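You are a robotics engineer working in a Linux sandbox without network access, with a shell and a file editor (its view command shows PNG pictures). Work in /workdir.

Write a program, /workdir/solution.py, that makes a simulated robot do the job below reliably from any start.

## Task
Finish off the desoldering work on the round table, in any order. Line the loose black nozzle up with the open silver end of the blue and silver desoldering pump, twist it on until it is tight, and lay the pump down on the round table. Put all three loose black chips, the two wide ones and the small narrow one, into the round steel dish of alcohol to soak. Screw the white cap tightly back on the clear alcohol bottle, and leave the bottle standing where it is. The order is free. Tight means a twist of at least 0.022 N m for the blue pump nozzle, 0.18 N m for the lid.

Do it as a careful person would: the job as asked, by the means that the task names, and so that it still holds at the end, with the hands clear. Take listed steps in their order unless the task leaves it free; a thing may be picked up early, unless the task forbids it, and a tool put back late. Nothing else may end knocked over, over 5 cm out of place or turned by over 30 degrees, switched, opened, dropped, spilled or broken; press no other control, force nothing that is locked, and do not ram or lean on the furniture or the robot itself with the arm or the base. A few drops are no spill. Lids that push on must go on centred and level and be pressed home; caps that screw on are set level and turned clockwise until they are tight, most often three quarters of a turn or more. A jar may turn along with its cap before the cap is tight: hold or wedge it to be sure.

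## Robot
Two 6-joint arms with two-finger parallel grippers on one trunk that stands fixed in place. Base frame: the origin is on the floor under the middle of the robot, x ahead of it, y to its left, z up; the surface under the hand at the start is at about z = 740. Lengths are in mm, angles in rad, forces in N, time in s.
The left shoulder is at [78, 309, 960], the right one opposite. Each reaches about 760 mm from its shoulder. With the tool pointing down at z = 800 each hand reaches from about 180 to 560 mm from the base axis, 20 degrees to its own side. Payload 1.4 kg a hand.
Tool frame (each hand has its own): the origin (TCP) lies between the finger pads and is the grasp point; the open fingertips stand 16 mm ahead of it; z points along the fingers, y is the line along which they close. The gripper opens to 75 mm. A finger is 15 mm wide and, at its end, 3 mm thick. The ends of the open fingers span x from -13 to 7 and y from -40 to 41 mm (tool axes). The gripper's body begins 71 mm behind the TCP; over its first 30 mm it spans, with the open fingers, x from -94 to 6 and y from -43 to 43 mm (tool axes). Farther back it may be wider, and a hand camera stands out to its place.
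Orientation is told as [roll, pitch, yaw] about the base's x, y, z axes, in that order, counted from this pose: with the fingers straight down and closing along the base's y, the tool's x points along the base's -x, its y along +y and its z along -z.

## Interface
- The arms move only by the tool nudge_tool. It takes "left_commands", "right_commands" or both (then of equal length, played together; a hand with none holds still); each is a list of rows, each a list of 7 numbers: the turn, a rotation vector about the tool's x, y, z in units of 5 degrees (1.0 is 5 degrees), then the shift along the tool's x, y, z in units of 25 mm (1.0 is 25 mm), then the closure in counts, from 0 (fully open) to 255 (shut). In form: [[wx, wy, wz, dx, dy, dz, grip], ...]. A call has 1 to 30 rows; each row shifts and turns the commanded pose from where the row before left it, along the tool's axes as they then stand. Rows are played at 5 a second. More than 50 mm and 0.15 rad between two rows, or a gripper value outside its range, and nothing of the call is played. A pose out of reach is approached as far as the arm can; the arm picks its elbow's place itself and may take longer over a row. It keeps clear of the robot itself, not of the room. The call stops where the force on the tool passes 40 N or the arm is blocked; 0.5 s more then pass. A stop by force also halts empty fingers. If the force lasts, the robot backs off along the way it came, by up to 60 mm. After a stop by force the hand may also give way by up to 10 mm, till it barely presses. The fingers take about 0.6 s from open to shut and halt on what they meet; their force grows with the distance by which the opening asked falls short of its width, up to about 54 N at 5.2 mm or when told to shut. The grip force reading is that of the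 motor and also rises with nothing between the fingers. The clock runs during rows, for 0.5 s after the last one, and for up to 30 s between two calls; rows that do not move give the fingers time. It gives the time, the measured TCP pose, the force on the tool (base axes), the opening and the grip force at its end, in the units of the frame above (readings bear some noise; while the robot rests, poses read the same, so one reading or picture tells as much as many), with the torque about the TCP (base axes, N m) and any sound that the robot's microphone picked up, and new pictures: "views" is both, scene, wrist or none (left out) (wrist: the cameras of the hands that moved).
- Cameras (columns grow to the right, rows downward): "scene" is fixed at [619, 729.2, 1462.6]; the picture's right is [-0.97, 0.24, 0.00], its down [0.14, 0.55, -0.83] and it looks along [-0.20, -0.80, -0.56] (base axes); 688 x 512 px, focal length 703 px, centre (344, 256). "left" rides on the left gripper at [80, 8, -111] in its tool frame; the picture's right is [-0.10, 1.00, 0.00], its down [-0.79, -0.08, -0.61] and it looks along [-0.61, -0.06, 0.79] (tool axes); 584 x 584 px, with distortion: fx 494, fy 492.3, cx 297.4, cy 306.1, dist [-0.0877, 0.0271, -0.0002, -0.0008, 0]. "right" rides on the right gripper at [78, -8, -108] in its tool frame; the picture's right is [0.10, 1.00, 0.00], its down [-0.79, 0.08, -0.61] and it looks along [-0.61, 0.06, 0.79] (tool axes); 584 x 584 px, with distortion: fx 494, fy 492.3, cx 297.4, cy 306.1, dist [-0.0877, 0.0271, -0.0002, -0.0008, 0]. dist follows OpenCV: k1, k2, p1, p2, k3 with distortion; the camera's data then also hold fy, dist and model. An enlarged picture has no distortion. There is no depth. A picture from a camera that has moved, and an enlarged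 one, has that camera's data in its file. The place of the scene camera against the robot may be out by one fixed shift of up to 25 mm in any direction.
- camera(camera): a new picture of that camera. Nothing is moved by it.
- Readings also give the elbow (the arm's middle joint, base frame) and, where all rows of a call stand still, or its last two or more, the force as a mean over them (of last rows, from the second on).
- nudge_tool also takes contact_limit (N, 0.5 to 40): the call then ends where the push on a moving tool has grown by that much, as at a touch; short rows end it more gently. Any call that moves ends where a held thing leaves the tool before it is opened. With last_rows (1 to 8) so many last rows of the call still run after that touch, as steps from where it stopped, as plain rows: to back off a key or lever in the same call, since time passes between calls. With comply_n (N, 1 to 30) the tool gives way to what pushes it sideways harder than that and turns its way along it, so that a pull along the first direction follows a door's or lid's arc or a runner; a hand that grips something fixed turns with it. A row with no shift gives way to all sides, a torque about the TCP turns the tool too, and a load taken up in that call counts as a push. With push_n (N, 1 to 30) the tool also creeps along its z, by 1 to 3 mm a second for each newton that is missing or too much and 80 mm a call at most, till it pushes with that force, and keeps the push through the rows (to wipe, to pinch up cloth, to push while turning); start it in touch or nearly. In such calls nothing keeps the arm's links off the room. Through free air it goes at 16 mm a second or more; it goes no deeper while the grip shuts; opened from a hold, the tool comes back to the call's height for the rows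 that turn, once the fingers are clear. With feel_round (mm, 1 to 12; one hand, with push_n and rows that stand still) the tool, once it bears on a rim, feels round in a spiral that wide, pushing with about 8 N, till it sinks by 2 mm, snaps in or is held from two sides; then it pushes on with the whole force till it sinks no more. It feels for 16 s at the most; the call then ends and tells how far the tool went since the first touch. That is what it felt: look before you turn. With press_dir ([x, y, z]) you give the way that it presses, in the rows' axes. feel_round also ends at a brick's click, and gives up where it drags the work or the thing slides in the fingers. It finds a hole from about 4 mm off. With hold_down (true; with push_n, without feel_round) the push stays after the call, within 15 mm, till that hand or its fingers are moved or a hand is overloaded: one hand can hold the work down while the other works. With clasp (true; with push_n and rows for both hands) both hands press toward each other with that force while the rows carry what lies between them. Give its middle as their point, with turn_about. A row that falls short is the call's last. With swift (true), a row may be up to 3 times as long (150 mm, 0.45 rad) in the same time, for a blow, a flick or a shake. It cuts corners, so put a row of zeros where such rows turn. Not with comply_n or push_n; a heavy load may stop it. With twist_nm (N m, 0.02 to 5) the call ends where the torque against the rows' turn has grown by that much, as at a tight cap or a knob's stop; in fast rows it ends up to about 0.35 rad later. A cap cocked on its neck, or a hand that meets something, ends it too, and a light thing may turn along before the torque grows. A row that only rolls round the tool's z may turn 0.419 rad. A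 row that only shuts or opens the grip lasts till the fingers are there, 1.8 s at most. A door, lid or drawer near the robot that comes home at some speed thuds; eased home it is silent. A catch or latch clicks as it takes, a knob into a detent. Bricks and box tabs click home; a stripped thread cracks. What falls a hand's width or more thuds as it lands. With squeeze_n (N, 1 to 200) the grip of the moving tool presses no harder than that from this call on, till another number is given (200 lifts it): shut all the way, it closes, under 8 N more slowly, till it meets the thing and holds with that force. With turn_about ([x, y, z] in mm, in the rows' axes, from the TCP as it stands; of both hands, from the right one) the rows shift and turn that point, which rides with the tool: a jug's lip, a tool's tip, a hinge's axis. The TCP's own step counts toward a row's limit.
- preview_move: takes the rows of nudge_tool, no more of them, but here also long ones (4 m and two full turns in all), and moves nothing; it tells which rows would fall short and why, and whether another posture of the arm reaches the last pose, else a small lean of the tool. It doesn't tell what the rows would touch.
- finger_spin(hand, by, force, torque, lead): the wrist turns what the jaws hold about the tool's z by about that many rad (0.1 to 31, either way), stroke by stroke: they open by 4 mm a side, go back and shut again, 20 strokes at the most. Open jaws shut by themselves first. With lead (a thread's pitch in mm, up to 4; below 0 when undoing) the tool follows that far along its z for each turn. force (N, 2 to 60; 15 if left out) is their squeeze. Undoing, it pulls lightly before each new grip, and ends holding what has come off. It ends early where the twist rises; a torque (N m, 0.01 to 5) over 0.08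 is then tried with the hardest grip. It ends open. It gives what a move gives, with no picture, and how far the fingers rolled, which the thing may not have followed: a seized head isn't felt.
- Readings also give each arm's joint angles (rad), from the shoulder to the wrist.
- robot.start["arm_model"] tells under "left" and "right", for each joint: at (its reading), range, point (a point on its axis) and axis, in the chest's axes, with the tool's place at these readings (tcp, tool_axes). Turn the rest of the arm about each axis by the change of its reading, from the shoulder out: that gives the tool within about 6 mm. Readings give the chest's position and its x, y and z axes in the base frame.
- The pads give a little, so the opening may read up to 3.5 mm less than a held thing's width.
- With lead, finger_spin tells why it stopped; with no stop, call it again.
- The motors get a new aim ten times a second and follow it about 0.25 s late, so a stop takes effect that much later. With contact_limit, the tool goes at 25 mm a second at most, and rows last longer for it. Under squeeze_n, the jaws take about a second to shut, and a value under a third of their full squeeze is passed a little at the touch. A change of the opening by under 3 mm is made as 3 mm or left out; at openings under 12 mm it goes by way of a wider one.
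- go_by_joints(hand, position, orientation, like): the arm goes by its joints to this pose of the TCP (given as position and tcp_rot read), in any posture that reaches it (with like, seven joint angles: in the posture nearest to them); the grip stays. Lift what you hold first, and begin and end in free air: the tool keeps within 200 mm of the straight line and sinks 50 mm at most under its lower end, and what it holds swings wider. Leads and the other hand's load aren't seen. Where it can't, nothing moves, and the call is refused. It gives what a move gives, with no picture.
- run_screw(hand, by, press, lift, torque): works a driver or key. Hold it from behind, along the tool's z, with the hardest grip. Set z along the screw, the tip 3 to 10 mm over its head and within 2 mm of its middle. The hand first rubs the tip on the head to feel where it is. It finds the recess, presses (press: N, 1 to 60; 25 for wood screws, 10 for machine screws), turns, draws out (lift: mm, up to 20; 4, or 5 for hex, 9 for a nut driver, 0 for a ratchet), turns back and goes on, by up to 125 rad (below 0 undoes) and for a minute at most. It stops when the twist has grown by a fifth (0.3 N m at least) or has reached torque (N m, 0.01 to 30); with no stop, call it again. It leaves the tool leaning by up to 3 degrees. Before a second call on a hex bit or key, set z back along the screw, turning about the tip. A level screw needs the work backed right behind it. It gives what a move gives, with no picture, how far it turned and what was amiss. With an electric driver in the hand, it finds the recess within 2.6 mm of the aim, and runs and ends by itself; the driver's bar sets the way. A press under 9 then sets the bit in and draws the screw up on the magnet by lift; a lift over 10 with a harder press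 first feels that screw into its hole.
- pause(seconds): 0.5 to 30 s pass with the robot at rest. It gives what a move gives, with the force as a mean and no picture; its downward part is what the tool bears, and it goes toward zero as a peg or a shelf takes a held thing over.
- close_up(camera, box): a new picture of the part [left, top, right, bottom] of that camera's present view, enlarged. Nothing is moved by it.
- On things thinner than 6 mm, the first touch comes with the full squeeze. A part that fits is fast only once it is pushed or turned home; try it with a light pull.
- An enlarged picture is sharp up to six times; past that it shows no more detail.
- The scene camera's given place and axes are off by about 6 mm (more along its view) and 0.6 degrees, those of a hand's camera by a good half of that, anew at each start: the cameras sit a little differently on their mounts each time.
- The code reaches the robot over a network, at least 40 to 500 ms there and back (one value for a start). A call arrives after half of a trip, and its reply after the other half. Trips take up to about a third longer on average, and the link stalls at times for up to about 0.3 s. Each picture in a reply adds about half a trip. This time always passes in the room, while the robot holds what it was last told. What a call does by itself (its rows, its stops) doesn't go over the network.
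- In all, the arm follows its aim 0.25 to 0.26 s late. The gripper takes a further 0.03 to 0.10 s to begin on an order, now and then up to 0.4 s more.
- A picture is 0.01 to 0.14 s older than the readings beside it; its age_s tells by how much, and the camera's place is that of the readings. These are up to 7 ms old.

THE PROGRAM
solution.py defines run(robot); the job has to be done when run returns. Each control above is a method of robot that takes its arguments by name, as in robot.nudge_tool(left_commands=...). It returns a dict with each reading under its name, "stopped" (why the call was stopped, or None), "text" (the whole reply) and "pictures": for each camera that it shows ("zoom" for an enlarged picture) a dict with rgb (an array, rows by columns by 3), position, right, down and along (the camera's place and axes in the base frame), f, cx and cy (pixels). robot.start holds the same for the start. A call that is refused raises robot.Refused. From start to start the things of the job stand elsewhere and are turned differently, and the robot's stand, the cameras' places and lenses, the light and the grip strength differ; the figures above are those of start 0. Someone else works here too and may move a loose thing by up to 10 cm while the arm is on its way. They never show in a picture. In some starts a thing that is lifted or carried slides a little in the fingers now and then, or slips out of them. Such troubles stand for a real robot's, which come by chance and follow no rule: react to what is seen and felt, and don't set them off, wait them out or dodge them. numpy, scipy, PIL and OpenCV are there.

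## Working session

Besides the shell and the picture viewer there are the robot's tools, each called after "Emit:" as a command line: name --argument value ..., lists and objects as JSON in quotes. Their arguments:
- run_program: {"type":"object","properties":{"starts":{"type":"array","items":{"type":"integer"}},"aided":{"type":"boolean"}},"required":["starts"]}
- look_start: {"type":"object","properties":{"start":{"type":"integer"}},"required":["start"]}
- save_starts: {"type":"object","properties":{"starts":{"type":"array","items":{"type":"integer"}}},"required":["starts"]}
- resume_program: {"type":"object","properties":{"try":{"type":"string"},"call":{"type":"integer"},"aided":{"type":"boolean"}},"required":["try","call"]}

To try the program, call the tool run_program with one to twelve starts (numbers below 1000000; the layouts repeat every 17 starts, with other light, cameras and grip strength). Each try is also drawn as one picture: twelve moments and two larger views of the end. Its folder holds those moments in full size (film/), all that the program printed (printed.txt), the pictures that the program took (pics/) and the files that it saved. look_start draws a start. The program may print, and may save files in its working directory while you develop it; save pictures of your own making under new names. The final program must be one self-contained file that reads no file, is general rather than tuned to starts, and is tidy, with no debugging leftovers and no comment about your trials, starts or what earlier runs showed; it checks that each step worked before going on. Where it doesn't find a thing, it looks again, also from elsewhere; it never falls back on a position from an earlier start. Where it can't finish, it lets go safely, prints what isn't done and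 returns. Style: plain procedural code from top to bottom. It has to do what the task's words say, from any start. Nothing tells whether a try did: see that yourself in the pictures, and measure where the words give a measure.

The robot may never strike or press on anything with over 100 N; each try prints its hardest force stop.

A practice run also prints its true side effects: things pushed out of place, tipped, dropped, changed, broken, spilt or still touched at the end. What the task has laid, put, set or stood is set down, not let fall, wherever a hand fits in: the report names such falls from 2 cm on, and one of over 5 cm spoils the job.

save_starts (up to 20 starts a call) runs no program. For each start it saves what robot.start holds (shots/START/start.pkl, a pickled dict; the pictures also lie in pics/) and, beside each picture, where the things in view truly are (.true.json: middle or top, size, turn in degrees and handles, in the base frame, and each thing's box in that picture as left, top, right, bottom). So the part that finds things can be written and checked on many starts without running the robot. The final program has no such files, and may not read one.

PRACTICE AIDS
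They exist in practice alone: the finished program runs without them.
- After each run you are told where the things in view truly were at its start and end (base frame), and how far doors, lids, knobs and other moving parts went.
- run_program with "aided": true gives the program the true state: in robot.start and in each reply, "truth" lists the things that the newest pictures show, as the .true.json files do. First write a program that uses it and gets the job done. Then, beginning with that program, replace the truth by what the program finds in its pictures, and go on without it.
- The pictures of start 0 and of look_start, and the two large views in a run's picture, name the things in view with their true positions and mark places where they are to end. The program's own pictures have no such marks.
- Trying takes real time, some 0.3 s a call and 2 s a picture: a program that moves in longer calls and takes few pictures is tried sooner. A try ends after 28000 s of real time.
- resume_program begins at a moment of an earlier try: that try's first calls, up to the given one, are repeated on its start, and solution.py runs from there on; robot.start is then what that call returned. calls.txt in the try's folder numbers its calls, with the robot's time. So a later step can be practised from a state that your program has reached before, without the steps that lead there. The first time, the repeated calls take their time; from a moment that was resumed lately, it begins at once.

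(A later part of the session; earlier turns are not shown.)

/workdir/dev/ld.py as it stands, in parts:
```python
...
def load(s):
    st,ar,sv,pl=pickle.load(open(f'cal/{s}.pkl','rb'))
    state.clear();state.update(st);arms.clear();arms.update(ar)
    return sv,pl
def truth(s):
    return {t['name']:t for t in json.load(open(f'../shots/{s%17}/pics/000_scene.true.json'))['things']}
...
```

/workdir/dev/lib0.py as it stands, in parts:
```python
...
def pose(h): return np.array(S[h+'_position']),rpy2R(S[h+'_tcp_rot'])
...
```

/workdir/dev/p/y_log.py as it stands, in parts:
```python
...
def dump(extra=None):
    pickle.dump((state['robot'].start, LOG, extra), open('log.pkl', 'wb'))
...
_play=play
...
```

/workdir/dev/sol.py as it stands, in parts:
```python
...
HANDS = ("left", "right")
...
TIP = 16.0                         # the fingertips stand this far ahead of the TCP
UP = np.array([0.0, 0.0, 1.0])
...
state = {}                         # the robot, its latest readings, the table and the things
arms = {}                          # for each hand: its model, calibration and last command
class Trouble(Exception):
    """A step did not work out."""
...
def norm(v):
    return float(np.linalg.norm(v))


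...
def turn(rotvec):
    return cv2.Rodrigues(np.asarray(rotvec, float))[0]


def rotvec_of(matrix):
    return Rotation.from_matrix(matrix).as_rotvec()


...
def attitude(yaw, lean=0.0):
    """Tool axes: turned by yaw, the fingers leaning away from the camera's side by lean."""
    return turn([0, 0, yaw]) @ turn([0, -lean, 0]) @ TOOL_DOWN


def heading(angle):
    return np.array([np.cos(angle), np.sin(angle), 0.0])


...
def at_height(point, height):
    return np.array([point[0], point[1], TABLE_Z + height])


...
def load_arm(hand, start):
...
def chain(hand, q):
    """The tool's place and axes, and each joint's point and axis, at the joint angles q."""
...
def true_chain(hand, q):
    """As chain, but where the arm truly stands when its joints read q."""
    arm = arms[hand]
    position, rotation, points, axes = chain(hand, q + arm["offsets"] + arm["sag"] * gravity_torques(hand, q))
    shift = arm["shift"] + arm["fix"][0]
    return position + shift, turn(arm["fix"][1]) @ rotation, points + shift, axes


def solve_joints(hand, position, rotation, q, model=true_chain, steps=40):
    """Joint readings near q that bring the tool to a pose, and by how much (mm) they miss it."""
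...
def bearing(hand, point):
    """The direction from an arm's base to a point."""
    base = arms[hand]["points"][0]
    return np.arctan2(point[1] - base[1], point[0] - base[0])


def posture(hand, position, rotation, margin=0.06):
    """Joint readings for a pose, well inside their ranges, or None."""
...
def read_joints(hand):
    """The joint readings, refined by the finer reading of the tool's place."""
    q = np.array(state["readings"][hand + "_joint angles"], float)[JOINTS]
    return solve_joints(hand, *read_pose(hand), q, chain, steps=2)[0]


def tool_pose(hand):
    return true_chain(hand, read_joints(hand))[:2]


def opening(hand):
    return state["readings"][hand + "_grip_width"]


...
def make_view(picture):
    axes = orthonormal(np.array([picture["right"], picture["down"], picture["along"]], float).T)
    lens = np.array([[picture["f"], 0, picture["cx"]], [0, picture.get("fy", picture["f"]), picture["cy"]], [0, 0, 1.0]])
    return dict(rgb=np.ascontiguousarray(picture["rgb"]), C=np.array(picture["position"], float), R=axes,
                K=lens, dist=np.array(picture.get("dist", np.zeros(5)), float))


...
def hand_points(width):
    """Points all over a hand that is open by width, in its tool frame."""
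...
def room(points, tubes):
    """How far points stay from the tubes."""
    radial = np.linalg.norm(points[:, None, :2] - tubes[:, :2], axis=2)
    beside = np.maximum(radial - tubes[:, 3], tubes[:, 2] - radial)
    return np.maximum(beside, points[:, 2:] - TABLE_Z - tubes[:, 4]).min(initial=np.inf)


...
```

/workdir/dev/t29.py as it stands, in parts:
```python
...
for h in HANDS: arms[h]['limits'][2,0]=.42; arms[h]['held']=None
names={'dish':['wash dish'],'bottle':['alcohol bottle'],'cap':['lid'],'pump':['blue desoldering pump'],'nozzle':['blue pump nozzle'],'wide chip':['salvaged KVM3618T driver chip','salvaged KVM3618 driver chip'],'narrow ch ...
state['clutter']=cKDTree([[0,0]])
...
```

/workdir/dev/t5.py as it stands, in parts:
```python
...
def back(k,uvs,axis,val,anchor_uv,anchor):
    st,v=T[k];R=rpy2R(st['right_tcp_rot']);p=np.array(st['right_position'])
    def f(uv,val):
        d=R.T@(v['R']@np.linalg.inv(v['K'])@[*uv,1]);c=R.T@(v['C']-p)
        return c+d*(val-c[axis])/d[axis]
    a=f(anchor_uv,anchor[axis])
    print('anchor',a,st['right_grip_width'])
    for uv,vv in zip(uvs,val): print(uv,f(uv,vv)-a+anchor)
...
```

```bash
cd /workdir/dev/p; cat n_nozzle.py o_chips.py p_run.py y_log.py; cat ../ld.py ../build.sh
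```

```text
# ---------------------------------------------------------------- the nozzle

NOZZLE_LEAN = 0.19                 # with this lean the wrist alone turns the fingertips about the upright
NOZZLE_TWIST = 0.05
PUMP_LEANS = [(0, 0.0)]


def upright_pose(hand, mouth, roll):
    """The pose in which a hand holds the pump upright with its silver end at a point."""
    rotation = attitude(bearing(hand, mouth) + roll, np.pi / 2)
    return mouth - rotation @ [PUMP_GRIP - PUMP_HALF, 0, 8], rotation


def plan_meeting(holder, turner):
    """Where the pump's mouth is to be held for the other hand, and the holder's roll."""
    pump = np.array([[x, y, 8 + z] for x in (-50, 0, 50, 115) for y in (-12, 12) for z in (-12, 12)])
    points = np.vstack([hand_points(20), pump])
    options = []
    for x, y, roll in product(np.arange(300, 461, 20), np.arange(-160, 161, 20), (-0.3, 0.0, 0.3)):
        mouth = np.array([x, y, TABLE_Z + 212.0])
        reach = norm((mouth - arms[turner]["points"][0])[:2])
        position, rotation = upright_pose(holder, mouth, roll)
        if 300 < reach < 420 and posture(holder, position, rotation, 0.12) is not None:
            free = room(position + points @ rotation.T, obstacles())
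            options.append((3 * max(40 - free, 0) + max(100 - edge_room(mouth), 0) + abs(reach - 360) / 5 + 10 * abs(roll), x, y, roll))
    if not options:
        raise Trouble("there is no room to hold the pump upright")
    _, x, y, roll = min(options)
    return np.array([x, y, TABLE_Z + 212.0]), roll


def find_mouth(turner, nozzle, mouth, yaws):
    """The middle and the axis of the upright pump's mouth, from three sides."""
    zooms = []
    for yaw in yaws:
        travel(turner, *aligned(nozzle, yaw, mouth + 28 * UP, UP))
        zooms.append(zoom_on(look(turner), mouth, 35))
    heights = mouth[2] - TABLE_Z + np.arange(-12, 13, 2.0)
    found = [(*find_rings(zooms, [(height, 9.5)], mouth, 12, 0.6), height) for height in heights]
    place, _, height = max(found, key=lambda entry: entry[1])
    mouth, axis, agree = fit_round(zooms, SHAPES["mouth"], at_height(place, height), UP, np.array([2, 2, 2, 0.1]))
    if agree < 0.45:
        raise Trouble("the pump's mouth was not found")
    return mouth, axis


def mouth_of(holder):
    """Where the mouth of the held pump is, and its axis, by the holder's readings."""
    position, rotation = tool_pose(holder)
    pump = arms[holder]["held"]
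    return position + rotation @ pump["mouth"], rotation @ pump["bore"]


def note_mouth(holder, mouth, axis):
    position, rotation = tool_pose(holder)
    arms[holder]["held"].update(mouth=(mouth - position) @ rotation, bore=axis @ rotation)


def start_thread(holder, turner, nozzle, yaw):
    """Set the nozzle on the mouth and turn it until a light pull shows that the thread has taken."""
    for depth in (3, 5, 7, 7):
        mouth, axis = mouth_of(holder)
        travel(turner, *aligned(nozzle, yaw, mouth + 20 * axis, axis))
        view = look(turner)
        measure_hold(turner, view, nozzle, 2.0)
        mouth, axis, agree = fit_round([zoom_on(view, mouth, 35)], SHAPES["mouth"], mouth, axis, np.array([2, 2, 0.5, 0.02]))
        note_mouth(holder, mouth, axis)
        line(turner, *aligned(nozzle, yaw, mouth + 5 * axis, axis), 5)
        settle(turner, *aligned(nozzle, yaw, mouth + 3 * axis, axis), 0.8)
        settle(turner, *aligned(nozzle, yaw, mouth - depth * axis, axis), 0.0, 1)
        twist(turner, nozzle, mouth - depth * axis, axis, yaw - 1.5, twist_nm=NOZZLE_TWIST)
        line(turner, *aligned(nozzle, yaw - 1.5, mouth + 9 * axis, axis), 4)
        if (foot_of(turner, nozzle) - mouth_of(holder)[0]) @ axis < 3.5:
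            return
    raise Trouble("the nozzle's thread does not take")


def grip_nozzle_again(holder, turner, nozzle, yaw):
    """Let go of the nozzle on the pump, turn the hand back to a yaw and take hold anew."""
    let_go(turner, 40)
    mouth, axis = mouth_of(holder)
    twist(turner, nozzle, mouth + 2 * axis, axis, yaw)
    mouth, axis = mouth_of(holder)
    zoom = zoom_on(look(turner), mouth, 35)
    mouth, axis, agree = fit_round([zoom], SHAPES["nozzle"] + SHAPES["mouth"][1:], mouth, axis, np.array([2, 2, 1, 0.02]))
    if agree < 0.45:
        raise Trouble("the nozzle is not on the pump")
    settle(turner, *aligned(nozzle, yaw, mouth, axis))
    set_grip(turner, 0, GRIPS["nozzle"][2])
    if abs(opening(turner) - nozzle["width"]) > 2:
        raise Trouble("the fingers missed the nozzle on the pump")


def screw_on_nozzle():
    pump, nozzle = thing_of("pump"), thing_of("nozzle")
    ways = [(20 * abs(skew), (hand, np.pi + skew, 0.0)) for hand in HANDS for skew in (0, -0.12, 0.12, -0.24, 0.24)]
    holder = best_way(pump, ways)[0]
    turner = HANDS[holder == "left"]
    pick_up(nozzle, any_yaw(turner, NOZZLE_LEAN))
    side = 1.0 if turner == "left" else -1.0
    waiting = at_height(state["table"] + [-110, side * 190, 0], 80)
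    travel(turner, waiting, attitude(bearing(turner, waiting), NOZZLE_LEAN))
    pick_up(pump, [entry for entry in ways if entry[1][0] == holder])
    mouth, roll = plan_meeting(holder, turner)
    travel(holder, *upright_pose(holder, mouth, roll))
    settle(holder, *upright_pose(holder, mouth, roll), 2.0, 3)
    state["things"].append(dict(kind="upright pump", place=at_height(mouth, 0), yaw=0.0))
    first, last = stroke_range(turner, mouth, NOZZLE_LEAN)
    note_mouth(holder, *find_mouth(turner, nozzle, mouth, np.linspace(last + 0.4, first, 3)))
    start_thread(holder, turner, nozzle, first)
    arms[turner]["held"] = None
    for stroke in range(6):
        if stroke:
            grip_nozzle_again(holder, turner, nozzle, first)
        tight = twist(turner, nozzle, *mouth_of(holder), last, twist_nm=NOZZLE_TWIST)
        if tight:
            break
    let_go(turner, 40)
    line(turner, tool_pose(turner)[0] + 45 * UP)
    park(turner)
    forget(thing_of("upright pump"))
    set_down(holder)
    if not tight:
        raise Trouble("the nozzle did not get tight")
    state["wanted"].remove("nozzle")


# ---------------------------------------------------------------- the chips

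DISH_INNER = 41.0
DISH_FLOOR = 2.0
CHIP_OUTLINES = {"wide chip": (15.5, -17.5, 11.0), "narrow chip": (9.5, -4.0, 4.0)}    # half length, least and most y


def chip_points(chip):
    half, low, high = CHIP_OUTLINES[chip["kind"]]
    along, across = heading(chip["yaw"]), heading(chip["yaw"] + np.pi / 2)
    return np.array([chip["place"] + x * along + y * across
                     for x, y in product(np.linspace(-half, half, 7), np.linspace(low, high, 7))])


def plan_release(hand, chip, outline_in_hand, dish):
    """A pose low in the dish, clear of its wall, from which the chip comes to lie beside the others."""
    wall = np.array([[*dish["place"][:2], DISH_INNER, *SIZES["dish"]]])
    points = np.vstack([hand_points(chip["width"] + 8), outline_in_hand])
    soaking = cKDTree(state["soaking"] + dish["place"][:2])
    spots = [np.zeros(3)] + [radius * heading(angle) for radius in (7, 14, 21) for angle in np.arange(12) * np.pi / 6]
    options = []
    for roll, tilt in product(np.linspace(-1.8, 1.8, 13), (0.0, -0.15, 0.15, 0.3)):
        rotation = attitude(bearing(hand, dish["place"]) + roll, chip["way"][2] + tilt)
        offsets, corners = points @ rotation.T, outline_in_hand @ rotation.T
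        middle = np.r_[corners.mean(0)[:2], corners[:, 2].min()]
        if posture(hand, at_height(dish["place"], 70) - middle, rotation, 0.15) is None:
            continue
        for spot, drop in product(spots, (4.0, 9.0, 14.0)):
            position = at_height(dish["place"] + spot, DISH_FLOOR + drop) - middle
            free = min(room(position + offsets, wall), room(position + offsets, obstacles(dish)) - 5)
            overlap = np.mean(soaking.query((position + corners)[:, :2])[0] < 4)
            cost = 8 * max(4.5 - free, 0) + 25 * overlap + 0.4 * drop + 15 * abs(tilt) - 0.3 * norm(spot)
            options.append((cost, position, rotation))
    if not options:
        raise Trouble("the dish cannot be reached")
    return min(options, key=lambda option: option[0])[1:]


def soak_chip(chip):
    dish = thing_of("dish")
    ways = [(15 * abs(lean - 0.25) + 30 * abs(skew), (hand, yaw + skew, lean))
            for hand, yaw, lean, skew in product(HANDS, (-np.pi / 2, np.pi / 2), (0.0, 0.25, 0.4, 0.55), (0, -0.25, 0.25))
            if norm((dish["place"] - arms[hand]["points"][0])[:2]) < 490 + 170 * (lean + 0.15)]
    hand = pick_up(chip, ways)
    outline_in_hand = (chip_points(chip) - chip["place"]) @ grasp_pose(chip, chip["way"])[1] + chip["foot"]
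    position, rotation = plan_release(hand, chip, outline_in_hand, dish)
    before = dish["place"]
    travel(hand, position + 65 * UP, rotation)
    if not sight(hand, dish):
        raise Trouble("the dish is not where it was")
    position = position + dish["place"] - before
    settle(hand, position + 50 * UP, rotation, 1.5)
    line(hand, position + 25 * UP, rotation, 8)
    settle(hand, position + 20 * UP, rotation, 1.5, 2)
    line(hand, position + 4 * UP, rotation, 8)
    settle(hand, position, rotation, 1.5, 3)
    let_go(hand, chip["width"] + 7)
    state["soaking"] = np.vstack([state["soaking"], (position + outline_in_hand @ rotation.T - dish["place"])[:, :2]])
    line(hand, position + 65 * UP, rotation, 10)
    state["wanted"].remove(chip["kind"])


def soak_chips():
    for kind in ("wide chip", "wide chip", "narrow chip"):
        if kind in state["wanted"]:
            soak_chip(thing_of(kind))


# ---------------------------------------------------------------- the whole job

def clear_hands():
    """Let go safely of whatever is held and take both hands away."""
    for hand in sorted(HANDS, key=lambda hand: -tool_pose(hand)[0][2]):
        if arms[hand]["held"]:
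            set_down(hand)
        elif arms[hand]["grip"]:
            set_grip(hand, opening(hand) + 15)
        park(hand)
        set_grip(hand, 75)


def run(robot):
    state.update(wanted=["dish", "bottle", "cap", "pump", "nozzle", "wide chip", "wide chip", "narrow chip"],
                 soaking=np.zeros((0, 2)))
    find_all(survey(robot))
    jobs = {"screw the cap on the bottle": screw_on_cap, "put the chips into the dish": soak_chips,
            "screw the nozzle on the pump": screw_on_nozzle}
    for name, job in list(jobs.items()):
        try:
            job()
            del jobs[name]
        except (Trouble, robot.Refused) as trouble:
            print(f"Could not {name}: {trouble}.")
        clear_hands()
    for name in jobs:
        print(f"Not done: {name}.")


import pickle, time, sys, traceback
np.set_printoptions(precision=1, suppress=True, linewidth=200)
LOG = []; TRACE=open('trace.txt','w'); FITS=[]
def note(*a):
    print(f"[{len(LOG)} {state['readings'].get('time_s')}]",*a,file=TRACE,flush=True)
_call = call
def call(name, **a):
    r = _call(name, **a)
    LOG.append((name, a, {k: v for k, v in r.items() if k != 'pictures'}, r.get('pictures')))
    if r.get('stopped'): note('STOP',r['stopped'][:90])
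    for l in r['text'].split('\n'):
        if 'sound' in l or 'hear' in l: note('SOUND',l)
    return r
def dump(extra=None):
    pickle.dump((state['robot'].start, LOG, extra), open('log.pkl', 'wb'))
def tr(*names):
    return [(t['name'][-8:],t.get('centre'),t.get('yaw'),t.get('tilt')) for t in state['readings'].get('truth',[]) if any(t['name'].endswith(n) for n in names)]
def say(tag,hand):
    r=state['readings']; p,R=tool_pose(hand)
    note(tag,p,'F',r[hand+'_force'],r[hand+'_moment'],'w',r[hand+'_grip_width'])
def snap(middle,reach=70): return scene_close_up(np.array(middle,float),reach)
def keep(name='state.pkl'):
    pickle.dump(({k:v for k,v in state.items() if k!='robot'},arms,state['robot'].start),open(name,'wb'))
def restore(robot,path):
    st,ar,start=pickle.load(open(path,'rb')); state.update(st); arms.update(ar); state['robot']=robot; state['readings'].update(robot.start)
def short(x):
    if isinstance(x,dict): return (x.get('kind'),short(x.get('place')),short(x.get('yaw')),short(x.get('score'))) if 'kind' in x else 'view'
    if isinstance(x,np.ndarray): return str(np.round(x,2 if np.abs(x).max()<=1 else 1).tolist()).replace(' ','') if x.size<=6 else 'M'
    if isinstance(x,(float,np.floating)): return round(float(x),2)
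    if isinstance(x,(list,tuple)): return [short(i) for i in x] if len(x)<5 else '...'
    return x
def watch(name,after=None,args=True):
    f=globals()[name]
    def g(*a,**k):
        try: r=f(*a,**k)
        except Exception as e: note(name,'RAISED',repr(e)[:150]); raise
        note(name,*(str(short(i)).replace("'",'') for i in (a if args else ())),'->',str(short(r)).replace("'",''),after(r,*a,**k) if after else '')
        return r
    globals()[name]=g
def fitlog(r,views,shape,origin,axis,spread,*a,**k):
    FITS.append((len(LOG),[{k:v for k,v in w.items() if k not in('tone','free','points','pixels')} for w in views],shape,origin,axis,spread,r)); return f'{shape[0]} d={short(r[0]-origin)}'
watch('fit_round',fitlog,False)
watch('find',lambda r,*a,**k:'',False); watch('sight'); watch('seek'); watch('best_way'); watch('plan_capping',args=False); watch('plan_meeting'); watch('set_down'); watch('stroke_range')
watch('pick_up',lambda r,t,w:f"w={t['width']} foot={short(t['foot'])}")
watch('twist',lambda r,h,*a,**k:f"{k} F={state['readings'][h+'_force']} Mz={state['readings'][h+'_moment'][2]} foot={short(foot_of(h,a[0]))} yaw={yaw_near(h,0):.2f} {tr('lid','bottle') if a[0]['kind']=='cap' else tr('nozzle','g pump')}",False)
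watch('seat_cap',lambda r,h,c,*a:short(foot_of(h,c)),False); watch('start_thread',args=False); watch('plan_release',args=False)
_look=look
def look(hand):
    v=_look(hand)
    if 'points' not in v: note('unregistered',hand)
    return v
_hand_view=hand_view
_play=play
def play(hand,path,**o):
    if 'twist_nm' in o and 'truth' in state['robot'].start: o['views']='wrist'
    r=_play(hand,path,**o)
    if 'push_n' in o and 'twist_nm' not in o: say('pressed',hand)
    return r
_find_all=find_all
def find_all(views):
    _find_all(views); keep()
_run=run
def run(robot):
    try: _run(robot)
    except Exception: note(traceback.format_exc()); raise
    finally: dump(FITS)
from sol import *
import sol,pickle,json,sys,time,os,glob
np.set_printoptions(precision=2,suppress=True,linewidth=200)
def load(s):
    st,ar,sv,pl=pickle.load(open(f'cal/{s}.pkl','rb'))
    state.clear();state.update(st);arms.clear();arms.update(ar)
    return sv,pl
def truth(s):
    return {t['name']:t for t in json.load(open(f'../shots/{s%17}/pics/000_scene.true.json'))['things']}
STARTS=sorted(int(f[4:-4]) for f in glob.glob('cal/*.pkl'))
def save(ims,cols,name='v.png'):
    ims=[np.dstack([i]*3) if i.ndim==2 else i for i in ims]
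    h=max(i.shape[0] for i in ims);w=max(i.shape[1] for i in ims)
    M=np.zeros(((len(ims)+cols-1)//cols*h,cols*w,3),np.uint8)
    for k,i in enumerate(ims): M[k//cols*h:k//cols*h+i.shape[0],k%cols*w:k%cols*w+i.shape[1]]=np.clip(i,0,255)
    cv2.imwrite(name,M[:,:,::-1])
def loadp(s):
    sv,pl=load(s)
    a,b=[prepare(v) for v in sv[1:]],[prepare(dict(v,width=75)) for v in pl]
    state['table']=find_rings(a+b,[(0,283)],state['table'],45,2.0)[0]
    return a,b
def replay(run, state_file='state.pkl'):
    """restore calibration of a run, give function to get registered view of LOG entry"""
    st,ar,start=pickle.load(open(f'../runs/{run}/{state_file}','rb')); state.clear(); state.update(st); arms.clear(); arms.update(ar)
    start,LOG,extra=pickle.load(open(f'../runs/{run}/log.pkl','rb'))
    return LOG,extra
def logview(LOG,i,hand):
    name,a,r,pics=LOG[i]
    rd={}
    for e in LOG[:i+1]: rd.update(e[2])
    state['readings']=rd
    v=make_view(list(pics.values())[0])
    if hand=='scene': return dict(v,C=state['scene']['C'],R=state['scene']['R'])
    arms[hand]['fix']=(np.zeros(3),np.zeros(3))
    return dict(v,**camera_pose(hand,*tool_pose(hand)),hand=hand,q=read_joints(hand),width=opening(hand))
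def pictures(LOG):
    return [(i,e[0],e[1].get('camera')) for i,e in enumerate(LOG) if e[3]]
def draw(v,origin,axis,shape,scale=1,reach=None,gain=1):
    im=cv2.resize(np.clip(v['rgb']*float(gain),0,255).astype(np.uint8),None,fx=scale,fy=scale,interpolation=cv2.INTER_CUBIC)
    P,D=outline(v,origin,axis,shape)
    for p in project(v,P): cv2.circle(im,tuple(int(c) for c in np.round(((p+.5)*scale-.5)*16)),16,(255,0,0),-1,cv2.LINE_AA,4)
    if reach:
        for p in find_edges(v,P,D,reach)[0]: cv2.circle(im,tuple(int(c) for c in np.round(((p+.5)*scale-.5)*16)),12,(0,255,0),-1,cv2.LINE_AA,4)
    return im
#!/bin/bash
# build.sh experiment.py : parts + logging + experiment -> solution.py
cd /workdir/dev; cat p/[a-w]_*.py p/y_log.py "$@" > ../solution.py; cat p/[a-w]_*.py > sol.py
```

View /workdir/start0/pics/000_scene.png

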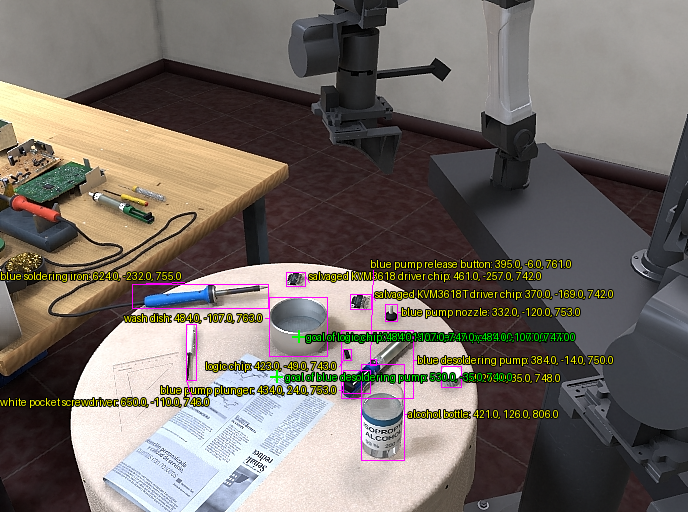

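```bash
cd /workdir/dev; cat > t32.py <<'E'
from ld import *
for s in range(17):
    T=truth(s)
    def g(n):
        for k,t in T.items():
            if n in k: return np.round(t.get('centre',t.get('middle',[0,0,0]))[:2]).astype(int).tolist()
    print(s,*[f"{n}={g(n)}" for n in ('bottle','lid','dish','desoldering pump','nozzle','KVM3618 ','KVM3618T','logic')])
print(json.dumps(T,indent=0)[:1500].replace('\n',' '))
E
python3 t32.py; cat t30.py; cat t31.py | head -40; ls ../runs | tail; ls cal
```

```text
0 bottle=[421, 126] lid=[290, 35] dish=[484, -107] desoldering pump=[384, -14] nozzle=[332, -120] KVM3618 =[461, -257] KVM3618T=[370, -169] logic=[423, -49]
1 bottle=[423, 144] lid=[325, 71] dish=[523, -94] desoldering pump=[419, 21] nozzle=[368, -85] KVM3618 =[546, -265] KVM3618T=[436, -72] logic=[513, -216]
2 bottle=[402, 195] lid=[255, 71] dish=[481, -99] desoldering pump=[348, 21] nozzle=[297, -85] KVM3618 =[408, -202] KVM3618T=[372, -81] logic=[383, -3]
3 bottle=[450, 205] lid=[290, 106] dish=[465, 6] desoldering pump=[384, 56] nozzle=[332, -49] KVM3618 =[482, -188] KVM3618T=[406, -97] logic=[454, -115]
4 bottle=[402, 99] lid=[290, 35] dish=[462, -148] desoldering pump=[384, -14] nozzle=[332, -120] KVM3618 =[492, -262] KVM3618T=[404, -201] logic=[431, -86]
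5 bottle=[449, 230] lid=[290, 106] dish=[437, -18] desoldering pump=[384, 56] nozzle=[332, -49] KVM3618 =[470, -181] KVM3618T=[506, -222] logic=[476, -128]
6 bottle=[415, 195] lid=[290, 106] dish=[467, -13] desoldering pump=[384, 56] nozzle=[332, -49] KVM3618 =[489, -215] KVM3618T=[455, -132] logic=[374, -97]
7 bottle=[490, 129] lid=[325, 71] dish=[520, -107] desoldering pump=[419, 21] nozzle=[368, -85] KVM3618 =[507, -225] KVM3618T=[451, -67] logic=[413, -110]
8 bottle=[512, 118] lid=[361, 35] dish=[587, -134] desoldering pump=[454, -14] nozzle=[403, -120] KVM3618 =[582, -293] KVM3618T=[529, -233] logic=[499, -122]
9 bottle=[422, 192] lid=[290, 106] dish=[516, -63] desoldering pump=[384, 56] nozzle=[332, -49] KVM3618 =[375, -106] KVM3618T=[390, -36] logic=[448, -23]
10 bottle=[464, 187] lid=[361, 106] dish=[542, -50] desoldering pump=[454, 56] nozzle=[403, -49] KVM3618 =[511, -172] KVM3618T=[459, -117] logic=[476, -22]
11 bottle=[385, 107] lid=[325, 71] dish=[504, -76] desoldering pump=[419, 21] nozzle=[368, -85] KVM3618 =[401, -125] KVM3618T=[419, -53] logic=[334, -51]
12 bottle=[473, 158] lid=[290, 35] dish=[490, -101] desoldering pump=[384, -14] nozzle=[332, -120] KVM3618 =[452, -245] KVM3618T=[423, -198] logic=[385, -139]
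13 bottle=[496, 276] lid=[325, 141] dish=[552, -28] desoldering pump=[419, 92] nozzle=[368, -14] KVM3618 =[502, -129] KVM3618T=[509, 40] logic=[512, -86]
14 bottle=[359, 146] lid=[255, 71] dish=[481, -99] desoldering pump=[348, 21] nozzle=[297, -85] KVM3618 =[365, -86] KVM3618T=[448, -232] logic=[417, -20]
15 bottle=[429, 79] lid=[361, 35] dish=[574, -100] desoldering pump=[454, -14] nozzle=[403, -120] KVM3618 =[554, -282] KVM3618T=[509, -164] logic=[485, -115]
16 bottle=[486, 133] lid=[361, 35] dish=[513, -82] desoldering pump=[454, -14] nozzle=[403, -120] KVM3618 =[538, -263] KVM3618T=[589, -140] logic=[467, -138]
{ "alcohol bottle": { "name": "alcohol bottle", "centre": [ 486.0, 133.0, 806.0 ], "size": [ 52.0, 52.0, 133.0 ], "yaw": 60.0, "tilt": 0, "foot_top_z": [ 740.0, 873.0 ], "box": [ 345, 204, 378, 284 ] }, "salvaged KVM3618T driver chip": { "name": "salvaged KVM3618T driver chip", "centre": [ 589.0, -140.0, 742.0 ], "size": [ 31.0, 28.0, 5.0 ], "yaw": -146.0, "tilt": 0, "foot_top_z": [ 740.0, 745.0 ], "box": [ 309, 400, 333, 421 ] }, "wash dish": { "name": "wash dish", "centre": [ 513.0, -82.0, 763.0 ], "size": [ 88.0, 86.0, 46.0 ], "yaw": 52.0, "tilt": 0, "foot_top_z": [ 740.0, 786.0 ], "box": [ 266, 316, 330, 383 ] }, "salvaged KVM3618 driver chip": { "name": "salvaged KVM3618 driver chip", "centre": [ 538.0, -263.0, 742.0 ], "size": [ 31.0, 28.0, 5.0 ], "yaw": -148.0, "tilt": 0, "foot_top_z": [ 740.0, 745.0 ], "box": [ 214, 448, 243, 472 ] }, "logic chip": { "name": "logic chip", "centre": [ 467.0, -138.0, 743.0 ], "size": [ 19.0, 8.0, 6.0 ], "yaw": -41.0, "tilt": 0, "foot_top_z": [ 740.0, 746.0 ], "box": [ 245, 365, 253, 379 ] }, "blue desoldering pump": { "name": "blue desoldering pump", "centre": [ 454.0, -14.0, 750.0 ], "size": [ 20.0, 20.0, 153.0 ], "yaw":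 -52.0, "tilt": 90, "foot_top_z": [ 739.0, 760.0 ], "box": [ 242, 305, 344, 324 ] }, "round table": { "name": "round table", "top": [ 601.0, -35.0, 740.0 ], "size": [ 400.0, 400.0 ], "yaw": -45.0 }, "blue pump nozzle": { "name": "blue pump nozzle", "centre": [ 403.0, -120.0, 753.0 ], "size": [ 20.0, 20.0, 27.0 ], "yaw":
from ld import *
load(5)
for h in HANDS: arms[h]['limits'][2,0]=.42; arms[h]['held']=None
def side(point,yaw,lean,ahead=3):
    R=attitude(yaw,lean); return point+ahead*heading(yaw)-R@[0.5,0,TIP],R
for lh,lt in ((1.1,1.1),(1.1,1.25),(1.2,1.2),(1.2,1.35)):
    P,R=side(np.array([0,0,84.]),0,lh); A=P+hand_points(52.5)@R.T; t=cKDTree(A); out=[]
    for d in np.arange(90,181,15):
        P,R=side(np.array([0,0,130.]),np.radians(d),lt); B=P+hand_points(42)@R.T; out.append(round(t.query(B)[0].min()))
    print(lh,lt,out,'low',A[:,2].min().round(),B[:,2].min().round(),'to cap',room(A+[0,0,740],np.array([[0,0,-99,14,138.]])).round())
for s in range(17):
    b=at_height(truth(s)['alcohol bottle']['centre'],0); out=[]
    for h,z,ls in (('left',84,(1.1,1.2)),('right',130,(1.1,1.25))):
      for l in ls:
        ok=[y for y in np.arange(-3.1,3.1,.1) if all(posture(h,*side(at_height(b,z),y,l,a)) is not None for a in (3,-50))]
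        runs=[(round(r[0],1),round(r[-1],1)) for r in np.split(np.array(ok),np.nonzero(np.diff(ok)>.15)[0]+1) if len(r)]
        out.append(str([(float(a),float(b)) for a,b in runs]))
    print(s,b[:2],*out)
from ld import *
# aim (integrated from rows) minus reading against the direction of the last motion, free-air calls
for run in ('018_start17','018_start22','018_start18'):
  LOG,Z=replay(run); start=pickle.load(open(f'../runs/{run}/log.pkl','rb'))[0]
  h='right'; rd=dict(start); state['readings']=rd; P,R=read_pose(h); q=read_joints(h); qa=q.copy(); D=[]
  for n,a,r,p in LOG:
    rd.update(r)
    if n!='nudge_tool' or h+'_commands' not in a: continue
    for row in a[h+'_commands']:
        P=P+R@np.array(row[3:6])*25; R=R@turn(np.radians(5)*np.array(row[:3])); qa=solve_joints(h,P,R,qa,chain)[0]
    q1=read_joints(h)
    if r['stopped']: P,R=read_pose(h); qa=q1.copy()
    else: D.append((qa-q1,q1-q,len(a[h+'_commands']),chain(h,q1)[0][2],gravity_torques(h,q1)))
    q=q1
  L=np.array([d[0] for d in D]); M=np.array([d[1] for d in D]); n=np.array([d[2] for d in D]); z=np.array([d[3] for d in D]); G=np.array([d[4] for d in D])
  print(run,len(D))
  for j in range(6):
    out=[]
    for lo,hi in ((-9,-.03),(-.03,-.004),(-.004,.004),(.004,.03),(.03,9)):
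        m=(M[:,j]>lo)&(M[:,j]<=hi)&(z>765)&(z<940)|((M[:,j]>lo)&(M[:,j]<=hi)&(z>990)); out.append(f"{np.median(L[m,j])*1e3:6.1f}±{1.48*np.median(np.abs(L[m,j]-np.median(L[m,j])))*1e3:4.1f}({m.sum():2d})" if m.sum() else '')
    print(j,*out)
013_start14
013_start5
014_start14
015_start14
016_start14
017_start14
018_start17
018_start18
018_start22
018_start25
0.pkl
1.pkl
10.pkl
11.pkl
13.pkl
15.pkl
3.pkl
5.pkl
7.pkl
8.pkl
```

```bash
cd /workdir/dev; cat p/[a-w]_*.py > sol.py; cat > t33.py <<'E'
from ld import *
from multiprocessing import Pool
load(5)
for h in HANDS: arms[h]['limits'][2,0]=.42; arms[h]['held']=None
def side(point,yaw,lean,ahead=0):
    R=attitude(yaw,lean); return point+ahead*heading(yaw)-R@[0.5,0,TIP-4],R
N=42; Y=np.arange(N)*2*np.pi/N
HOLD=[(l,h) for l in (-1.3,-1.15,-1.0,-.8,0.9,1.0,1.1,1.2,1.3) for h in (50,65,82)]
TURN=[-1.2,-.9,-.6,-.4,-.2,0,.2,.4,.6,.8,1.0,1.2,1.35]
def pts(w):
    P=hand_points(w)
    P=np.vstack([P]+[list(product(np.linspace(7,-94,11),np.linspace(-44,44,9),(-58,-72,-86,-100)))])
    return P
C={}; HK=[]
bott=np.array([[0,0,-99,26,100.],[0,0,-99,14,138.]])
for l,h in HOLD:
    P,R=side(np.array([0,0,h*1.]),0,l); A=P+pts(54)@R.T
    print(l,h,'low',A[:,2].min().round(),'room',room(A+[0,0,740],bott).round())
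    if A[:,2].min()<14 or room(A+[0,0,740],bott)<0: continue
    HK.append((l,h)); t=cKDTree(A)
    for lt in TURN:
        out=[]
        for d in Y:
            P,R=side(np.array([0,0,130.]),d,lt); B=P+pts(40)@R.T; out.append(t.query(B)[0].min() if room(B+[0,0,740],bott[:1])>3 else 0)
        C[l,h,lt]=np.array(out)
def feas(s):
    b=at_height(truth(s)['alcohol bottle']['centre'],0); F={}
    for hand in HANDS:
        for l,h in HK: F[hand,l,h]=np.array([posture(hand,*side(at_height(b,h),y,l)) is not None for y in Y])
        for lt in TURN: F[hand,lt]=np.array([posture(hand,*side(at_height(b,130),y,lt)) is not None for y in Y])
    return F
with Pool(8) as p: F=p.map(feas,range(17))
pickle.dump((C,HK,TURN,F,Y),open('two.pkl','wb'))
E
nproc; time python3 t33.py
```

```text
2
-1.3 50 low -22.0 room 1.0
-1.3 65 low -7.0 room 1.0
-1.3 82 low 10.0 room 1.0
-1.15 50 low -8.0 room 1.0
-1.15 65 low 7.0 room 1.0
-1.15 82 low 24.0 room 1.0
-1.0 50 low 8.0 room 1.0
-1.0 65 low 23.0 room 1.0
-1.0 82 low 40.0 room 1.0
-0.8 50 low 29.0 room 1.0
-0.8 65 low 44.0 room 1.0
-0.8 82 low 61.0 room 1.0
0.9 50 low 39.0 room 1.0
0.9 65 low 54.0 room 1.0
0.9 82 low 71.0 room 1.0
1.0 50 low 23.0 room 1.0
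1.0 65 low 38.0 room 1.0
1.0 82 low 55.0 room 1.0
1.1 50 low 8.0 room 1.0
1.1 65 low 23.0 room 1.0
1.1 82 low 40.0 room 1.0
1.2 50 low -7.0 room 1.0
1.2 65 low 8.0 room 1.0
1.2 82 low 25.0 room 1.0
1.3 50 low -24.0 room 1.0
1.3 65 low -9.0 room 1.0
1.3 82 low 8.0 room 1.0
real	2m13.702s
user	4m1.131s
sys	0m0.166s
```

```bash
cd /workdir/dev; cat > t34.py <<'E'
import pickle,numpy as np
C,HK,TURN,F,Y=pickle.load(open('two.pkl','rb')); N=len(Y)
w=lambda a:(a+np.pi)%(2*np.pi)-np.pi
for n in (6,):
  print('stroke',round((n-1)*Y[1],2))
  for holder,turner in (('left','right'),('right','left')):
    print(holder,'holds')
    for s in range(17):
        best=[]
        for l,h in HK:
            b=(0,)
            for i in np.nonzero(F[s][holder,l,h])[0]:
                for lt in TURN:
                    c=np.roll(C[l,h,lt],i)*F[s][turner,lt]
                    m=np.min([np.roll(c,-k) for k in range(n)],0)
                    j=m.argmax()
                    if m[j]>b[0]: b=(round(m[j]),l,h,round(w(Y[i]),1),'|',lt,round(w(Y[j]),1))
            best.append(b)
        best.sort(reverse=True)
        pos=[b for b in best if len(b)>1 and b[1]>0][:1]; neg=[b for b in best if len(b)>1 and b[1]<0][:1]
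        print(s,*[' '.join(map(str,b)) for b in pos+neg],sep='    ')
E
time python3 t34.py
```

```text
stroke 0.75
left holds
0    8 1.1 65 -1.3 | 1.35 1.3    37 -1.0 65 1.8 | 1.0 1.3
1    8 1.1 65 -1.3 | 1.35 1.3    37 -1.0 65 1.6 | 1.0 1.2
2    8 1.1 65 -1.3 | 1.35 1.3    37 -1.0 65 1.6 | 1.0 1.2
3    8 1.1 65 -1.5 | 1.35 1.2    37 -1.0 65 1.5 | 1.0 1.0
4    8 1.1 65 -1.3 | 1.35 1.3    37 -1.0 65 1.6 | 1.0 1.2
5    8 1.1 65 -1.5 | 1.35 1.2    37 -1.0 65 1.3 | 1.0 0.9
6    8 1.1 65 -1.3 | 1.35 1.3    37 -1.0 65 1.6 | 1.0 1.2
7    8 1.1 65 -1.5 | 1.35 1.2    37 -1.0 65 1.5 | 1.0 1.0
8    8 1.1 65 -1.6 | 1.35 1.0    37 -1.0 65 1.3 | 1.0 0.9
9    8 1.1 65 -1.3 | 1.35 1.3    37 -1.0 65 1.6 | 1.0 1.2
10    8 1.1 65 -1.5 | 1.35 1.2    37 -1.0 65 1.3 | 1.0 0.9
11    8 1.1 65 -1.3 | 1.35 1.3    37 -1.0 65 1.6 | 1.0 1.2
12    8 1.1 65 -1.5 | 1.35 1.2    37 -1.0 65 1.5 | 1.0 1.0
13    5 1.1 65 -1.5 | 1.35 0.7    35 -1.0 65 1.6 | 1.35 0.6
14    8 1.1 65 -1.2 | 1.35 1.5    37 -1.0 65 1.8 | 1.0 1.3
15    8 1.1 65 -1.3 | 1.35 1.3    37 -1.0 65 1.6 | 1.0 1.2
16    8 1.1 65 -1.5 | 1.35 1.2    37 -1.0 65 1.5 | 1.0 1.0
right holds
0    8 1.1 65 2.1 | 1.35 -1.5    37 -1.0 65 -1.0 | 1.0 -1.5
1    8 1.1 65 2.1 | 1.35 -1.5    37 -1.0 65 -1.0 | 1.0 -1.5
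2    8 1.1 65 2.1 | 1.35 -1.3    36 -0.8 50 -1.2 | -0.9 1.2
3    8 1.1 65 1.6 | -0.6 1.2
4    8 1.1 65 2.2 | 1.35 -1.3    37 -1.0 65 -1.0 | 1.0 -1.5
5    8 1.1 65 1.8 | -0.6 1.3
6    8 1.1 65 1.9 | 1.35 -1.5    36 -0.8 50 -1.2 | 1.35 -1.5
7    8 1.1 65 1.8 | 1.35 -1.6    37 -1.0 65 -1.3 | 1.0 -1.8
8    8 1.1 65 1.8 | 1.35 -1.6    37 -1.0 65 -1.3 | 1.0 -1.8
9    8 1.1 65 1.9 | 1.35 -1.5    36 -0.8 50 -1.2 | 1.35 -1.5
10    8 1.1 65 1.6 | -0.6 1.2
11    8 1.1 65 2.2 | 1.35 -1.3    37 -1.0 65 -0.9 | 1.0 -1.3
12    8 1.1 65 1.8 | 1.2 -1.6
13    7 1.2 82 1.3 | -0.2 1.0
14    8 1.1 65 2.2 | 1.2 -1.3    37 -1.0 65 -0.9 | 1.0 -1.3
15    8 1.1 65 2.1 | 1.35 -1.5    37 -1.0 65 -1.0 | 1.0 -1.5
16    8 1.1 65 1.8 | 1.35 -1.6    36 -0.8 50 -1.3 | 1.35 -1.6
real	0m4.429s
user	0m4.464s
sys	0m0.004s
```

```bash
cd /workdir/dev
cat > p/c_move.py <<'E'
# ---------------------------------------------------------------- moving

FRICTION = np.array([4.0, 9.5, 4.5, 4.0, 4.0, 4.0]) * 1e-3    # how far a moving joint trails its command


def call(name, **arguments):
    reply = getattr(state["robot"], name)(**arguments)
    state["readings"].update({key: value for key, value in reply.items() if key != "pictures"})
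    return reply


def rows_through(hand, aims):
    """Rows for nudge_tool that lead the command through a list of joint angles."""
    rows = []
    position, rotation = chain(hand, arms[hand]["aim"])[:2]
    for q in aims:
        next_position, next_rotation = chain(hand, q)[:2]
        spin = rotvec_of(rotation.T @ next_rotation)
        parts = int(max(norm(spin) / 0.145, norm(next_position - position) / 48)) + 1
        for _ in range(parts):
            shift = rotation.T @ (next_position - position) / parts
            rows.append([*map(float, spin / parts / np.radians(5)), *map(float, shift / 25), arms[hand]["grip"]])
            rotation = rotation @ turn(spin / parts)
        position, rotation = next_position, next_rotation
    return rows


def play(hand, path, touching=False, **options):
    """Lead the joints through a list of readings.  Returns True if a twist_nm among the options ended it.

    The command runs ahead by what friction holds back.  What a hand in free air still misses
    at the end goes into the estimate of where its command stands.
    """
    drive, aims = np.zeros(6), []
    for before, q in zip([read_joints(hand), *path], path):
        drive = np.clip(drive + (q - before) / 0.002, -1, 1)
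        aims.append(q + FRICTION * drive)
    rows = rows_through(hand, aims)
    for first in range(0, len(rows), 30):
        stopped = call("nudge_tool", **{hand + "_commands": rows[first:first + 30]}, **options)["stopped"]
        if stopped:
            break
    miss = read_joints(hand) - path[-1]
    share = 0.0 if touching else 0.6 if np.abs(miss).max() < 0.03 else 1.0
    arms[hand]["aim"] = read_joints(hand) if stopped else aims[-1] + share * miss
    for holder in HANDS:
        check_hold(holder)
    if stopped and "torque" not in stopped:
        raise Trouble(f"the {hand} arm was stopped: {stopped}")
    return bool(stopped)


def check_hold(hand):
    thing = arms[hand]["held"]
    if thing and opening(hand) < thing["width"] - 4:
        arms[hand]["held"] = None
        raise Trouble(f"the {thing['kind']} slipped out of the {hand} hand")


def swing(hand, q, pace=1.0):
    """Go by the joints to the readings q, through free air."""
    begin = read_joints(hand)
    distance = norm(chain(hand, q)[0] - chain(hand, begin)[0])
    count = int(max(distance / 35, np.abs(q - begin).max() / 0.11) / pace) + 2
    shares = np.linspace(0, 1, count + 1)[1:]
    arms[hand]["fix"] = (np.zeros(3), np.zeros(3))
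    play(hand, [begin + (q - begin) * (s + (1 - np.cos(np.pi * s)) / 2) / 2 for s in shares])


def line(hand, position, rotation=None, step=15.0, touching=False):
    """Move the tool straight to a pose, by rows of about step mm."""
    q = read_joints(hand)
    begin, begin_rotation = true_chain(hand, q)[:2]
    spin = np.zeros(3) if rotation is None else rotvec_of(rotation @ begin_rotation.T)
    count = int(max(norm(position - begin) / step, norm(spin) / 0.1)) + 1
    path = []
    for share in np.linspace(0, 1, count + 1)[1:]:
        q = solve_joints(hand, begin + share * (position - begin), turn(share * spin) @ begin_rotation, q)[0]
        path.append(q)
    play(hand, path, touching)


def settle(hand, position, rotation, tolerance=1.2, tries=5):
    """Correct the tool in free air until it stands at a pose."""
    for _ in range(tries):
        here, axes = tool_pose(hand)
        if norm(position - here) < tolerance and norm(rotvec_of(rotation @ axes.T)) < 0.02:
            return
        line(hand, position, rotation, 8)


def set_grip(hand, width, squeeze=200):
    """Open or shut the fingers to a width in mm."""
    arms[hand]["grip"] = int(round(np.clip(255 * (1 - width / 75), 0, 255)))
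    call("nudge_tool", **{hand + "_commands": [[0, 0, 0, 0, 0, 0, arms[hand]["grip"]]]}, squeeze_n=squeeze)


E
cat > x11.py <<'E'

def run(robot):
    state.update(robot=robot, readings=dict(robot.start), scene=make_view(robot.start["pictures"]["scene"]), things=[])
    for hand in HANDS: load_arm(hand, robot.start)
    rng=np.random.default_rng(1); F0=FRICTION.copy()
    for hand,P,lean in (('left',np.array([420,150,930.]),.19),('right',np.array([380,-150,930.]),.25)):
        R=attitude(bearing(hand,P)+(1.5 if hand=='left' else -.5),lean)
        swing(hand,posture(hand,P,R))
        for k in (0,.7,1.0,1.3):
            FRICTION[:]=F0*k; E=[]
            for i in range(8):
                T=P+np.r_[rng.normal(0,1.5,2),0]; e=[]
                line(hand,T+15*UP,R); e.append(tool_pose(hand)[0]-T-15*UP)
                line(hand,T+3*UP,R,4); e.append(tool_pose(hand)[0]-T-3*UP)
                line(hand,T+3*UP,R); e.append(tool_pose(hand)[0]-T-3*UP)
                line(hand,T+3*UP,R); e.append(tool_pose(hand)[0]-T-3*UP)
                line(hand,T-2*UP,R,2,True); e.append(tool_pose(hand)[0]-T+2*UP)
                E.append(e)
            E=np.array(E)[1:]
            print(hand,k,'lat',np.sqrt((E[...,:2]**2).sum(2).mean(0)).round(2).tolist(),'z',np.sqrt((E[...,2]**2).mean(0)).round(1).tolist(),'mean last',E[:,-1].mean(0))
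        swing(hand,arms[hand]['at'])
E
./build.sh x11.py
```

```text
(no output)
```

Emit:
run_program --starts '[17,22]' --aided true

```text
start 17: the program crashed; ended at 5 s after 1 calls; force stops 0; side effects: none; picture: runs/019_start17/film.png
truly, at the start (base frame, mm): alcohol bottle middle [421.0, 126.0, 806.0], turned 173.0 degrees; salvaged KVM3618T driver chip middle [370.0, -169.0, 742.0], turned -114.0 degrees; wash dish middle [484.0, -107.0, 763.0], turned 86.0 degrees; salvaged KVM3618 driver chip middle [461.0, -257.0, 742.0], turned -111.0 degrees; logic chip middle [423.0, -49.0, 743.0], turned 88.0 degrees; blue desoldering pump middle [384.0, -14.0, 750.0], turned -52.0 degrees; round table top [530.0, -35.0, 740.0], turned -45.0 degrees; blue pump nozzle middle [332.0, -120.0, 753.0], turned -45.0 degrees; blue pump release button middle [395.0, -6.0, 761.0], slid to -0.0 (shut 0.0, open 2.0); lid middle [290.0, 35.0, 748.0], turned -45.0 degrees; blue pump plunger middle [434.0, 24.0, 753.0], slid to -0.0 (shut 0.0, open 26.0); blue soldering iron middle [624.0, -232.0, 755.0], turned -97.0 degrees; white pocket screwdriver middle [650.0, -110.0, 746.0], turned 174.0 degrees
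truly, at the end (base frame, mm): alcohol bottle middle [421.0, 126.0, 806.0], turned 173.0 degrees; salvaged KVM3618T driver chip middle [370.0, -169.0, 742.0], turned -114.0 degrees; wash dish middle [484.0, -107.0, 763.0], turned 86.0 degrees; salvaged KVM3618 driver chip middle [461.0, -257.0, 742.0], turned -111.0 degrees; logic chip middle [423.0, -49.0, 743.0], turned 88.0 degrees; blue desoldering pump middle [384.0, -14.0, 750.0], turned -52.0 degrees; round table top [530.0, -35.0, 740.0], turned -45.0 degrees; blue pump plunger middle [434.0, 24.0, 753.0], slid to -0.0 (shut 0.0, open 26.0); blue pump release button middle [395.0, -6.0, 761.0], slid to -0.0 (shut 0.0, open 2.0); lid middle [290.0, 35.0, 748.0], turned -45.0 degrees; blue pump nozzle middle [332.0, -120.0, 753.0], turned -45.0 degrees; newspaper middle [621.0, 65.0, 744.0], its own corners [[462.0, 41.0, 740.0], [489.0, 11.0, 740.0], [687.0, 191.0, 740.0], [661.0, 221.0, 740.0]], 57% lying open; white pocket screwdriver middle [650.0, -110.0, 746.0], turned 174.0 degrees; blue soldering iron middle [624.0, -232.0, 755.0], turned -97.0 degrees; set square middle [731.0, -68.0, 741.0], turned -45.0 degrees
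truly, parts that move: blue pump release button slides from 0 (shut) to 2 (open) mm: -0 at the start, -0 to -0 on the way, -0 at the end; blue pump plunger slides from 0 (shut) to 26 (open) mm: -0 at the start, -0 to -0 on the way, -0 at the end
Traceback (most recent call last):
  File "solution.py", line 1619, in run
    line(hand,T+15*UP,R); e.append(tool_pose(hand)[0]-T-15*UP)
    ~~~~^^^^^^^^^^^^^^^^
  File "solution.py", line 259, in line
    play(hand, path, touching)
    ~~~~^^^^^^^^^^^^^^^^^^^^^^
TypeError: play() takes 2 positional arguments but 3 were given

start 22: the program crashed; ended at 5 s after 1 calls; force stops 0; side effects: none; picture: runs/019_start22/film.png
truly, at the start (base frame, mm): alcohol bottle middle [449.0, 230.0, 806.0], turned -18.0 degrees; salvaged KVM3618T driver chip middle [506.0, -222.0, 742.0], turned -103.0 degrees; wash dish middle [437.0, -18.0, 763.0], turned -132.0 degrees; salvaged KVM3618 driver chip middle [470.0, -181.0, 742.0], turned 121.0 degrees; logic chip middle [476.0, -128.0, 743.0], turned 124.0 degrees; blue desoldering pump middle [384.0, 56.0, 750.0], turned -52.0 degrees; round table top [530.0, 36.0, 740.0], turned -45.0 degrees; blue pump nozzle middle [332.0, -49.0, 753.0], turned -45.0 degrees; blue pump release button middle [395.0, 65.0, 761.0], slid to -0.0 (shut 0.0, open 2.0); lid middle [290.0, 106.0, 748.0], turned -45.0 degrees; blue pump plunger middle [434.0, 95.0, 753.0], slid to -0.0 (shut 0.0, open 26.0); blue soldering iron middle [624.0, -161.0, 755.0], turned -97.0 degrees; white pocket screwdriver middle [650.0, -39.0, 746.0], turned 174.0 degrees
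truly, at the end (base frame, mm): alcohol bottle middle [449.0, 230.0, 806.0], turned -18.0 degrees; salvaged KVM3618T driver chip middle [506.0, -222.0, 742.0], turned -103.0 degrees; wash dish middle [437.0, -18.0, 763.0], turned -132.0 degrees; salvaged KVM3618 driver chip middle [470.0, -181.0, 742.0], turned 121.0 degrees; logic chip middle [476.0, -128.0, 743.0], turned 124.0 degrees; blue desoldering pump middle [384.0, 56.0, 750.0], turned -52.0 degrees; round table top [530.0, 36.0, 740.0], turned -45.0 degrees; blue pump plunger middle [434.0, 95.0, 753.0], slid to -0.0 (shut 0.0, open 26.0); blue pump release button middle [395.0, 65.0, 761.0], slid to -0.0 (shut 0.0, open 2.0); lid middle [290.0, 106.0, 748.0], turned -45.0 degrees; blue pump nozzle middle [332.0, -49.0, 753.0], turned -45.0 degrees; newspaper middle [621.0, 136.0, 744.0], its own corners [[462.0, 112.0, 740.0], [489.0, 82.0, 740.0], [687.0, 262.0, 740.0], [661.0, 291.0, 740.0]], 57% lying open; white pocket screwdriver middle [650.0, -39.0, 746.0], turned 174.0 degrees; set square middle [731.0, 3.0, 741.0], turned -45.0 degrees; blue soldering iron middle [624.0, -161.0, 755.0], turned -97.0 degrees
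truly, parts that move: blue pump release button slides from 0 (shut) to 2 (open) mm: -0 at the start, -0 to -0 on the way, -0 at the end; blue pump plunger slides from 0 (shut) to 26 (open) mm: -0 at the start, -0 to -0 on the way, -0 at the end
Traceback (most recent call last):
  File "solution.py", line 1619, in run
    line(hand,T+15*UP,R); e.append(tool_pose(hand)[0]-T-15*UP)
    ~~~~^^^^^^^^^^^^^^^^
  File "solution.py", line 259, in line
    play(hand, path, touching)
    ~~~~^^^^^^^^^^^^^^^^^^^^^^
TypeError: play() takes 2 positional arguments but 3 were given
```

```bash
cd /workdir/dev; python3 - <<'E'
s=open('p/y_log.py').read()
a=s.index("_play=play"); b=s.index("_find_all=find_all")
s=s[:a]+'''_play=play
def play(hand,path,touching=False,**o):
    if 'twist_nm' in o and 'truth' in state['robot'].start: o['views']='wrist'
    return _play(hand,path,touching,**o)
'''+s[b:]
open('p/y_log.py','w').write(s)
E
./build.sh x11.py; python3 -m pyflakes ../solution.py 2>&1 | head -3
```

```text
python3.13: No module named pyflakes
```

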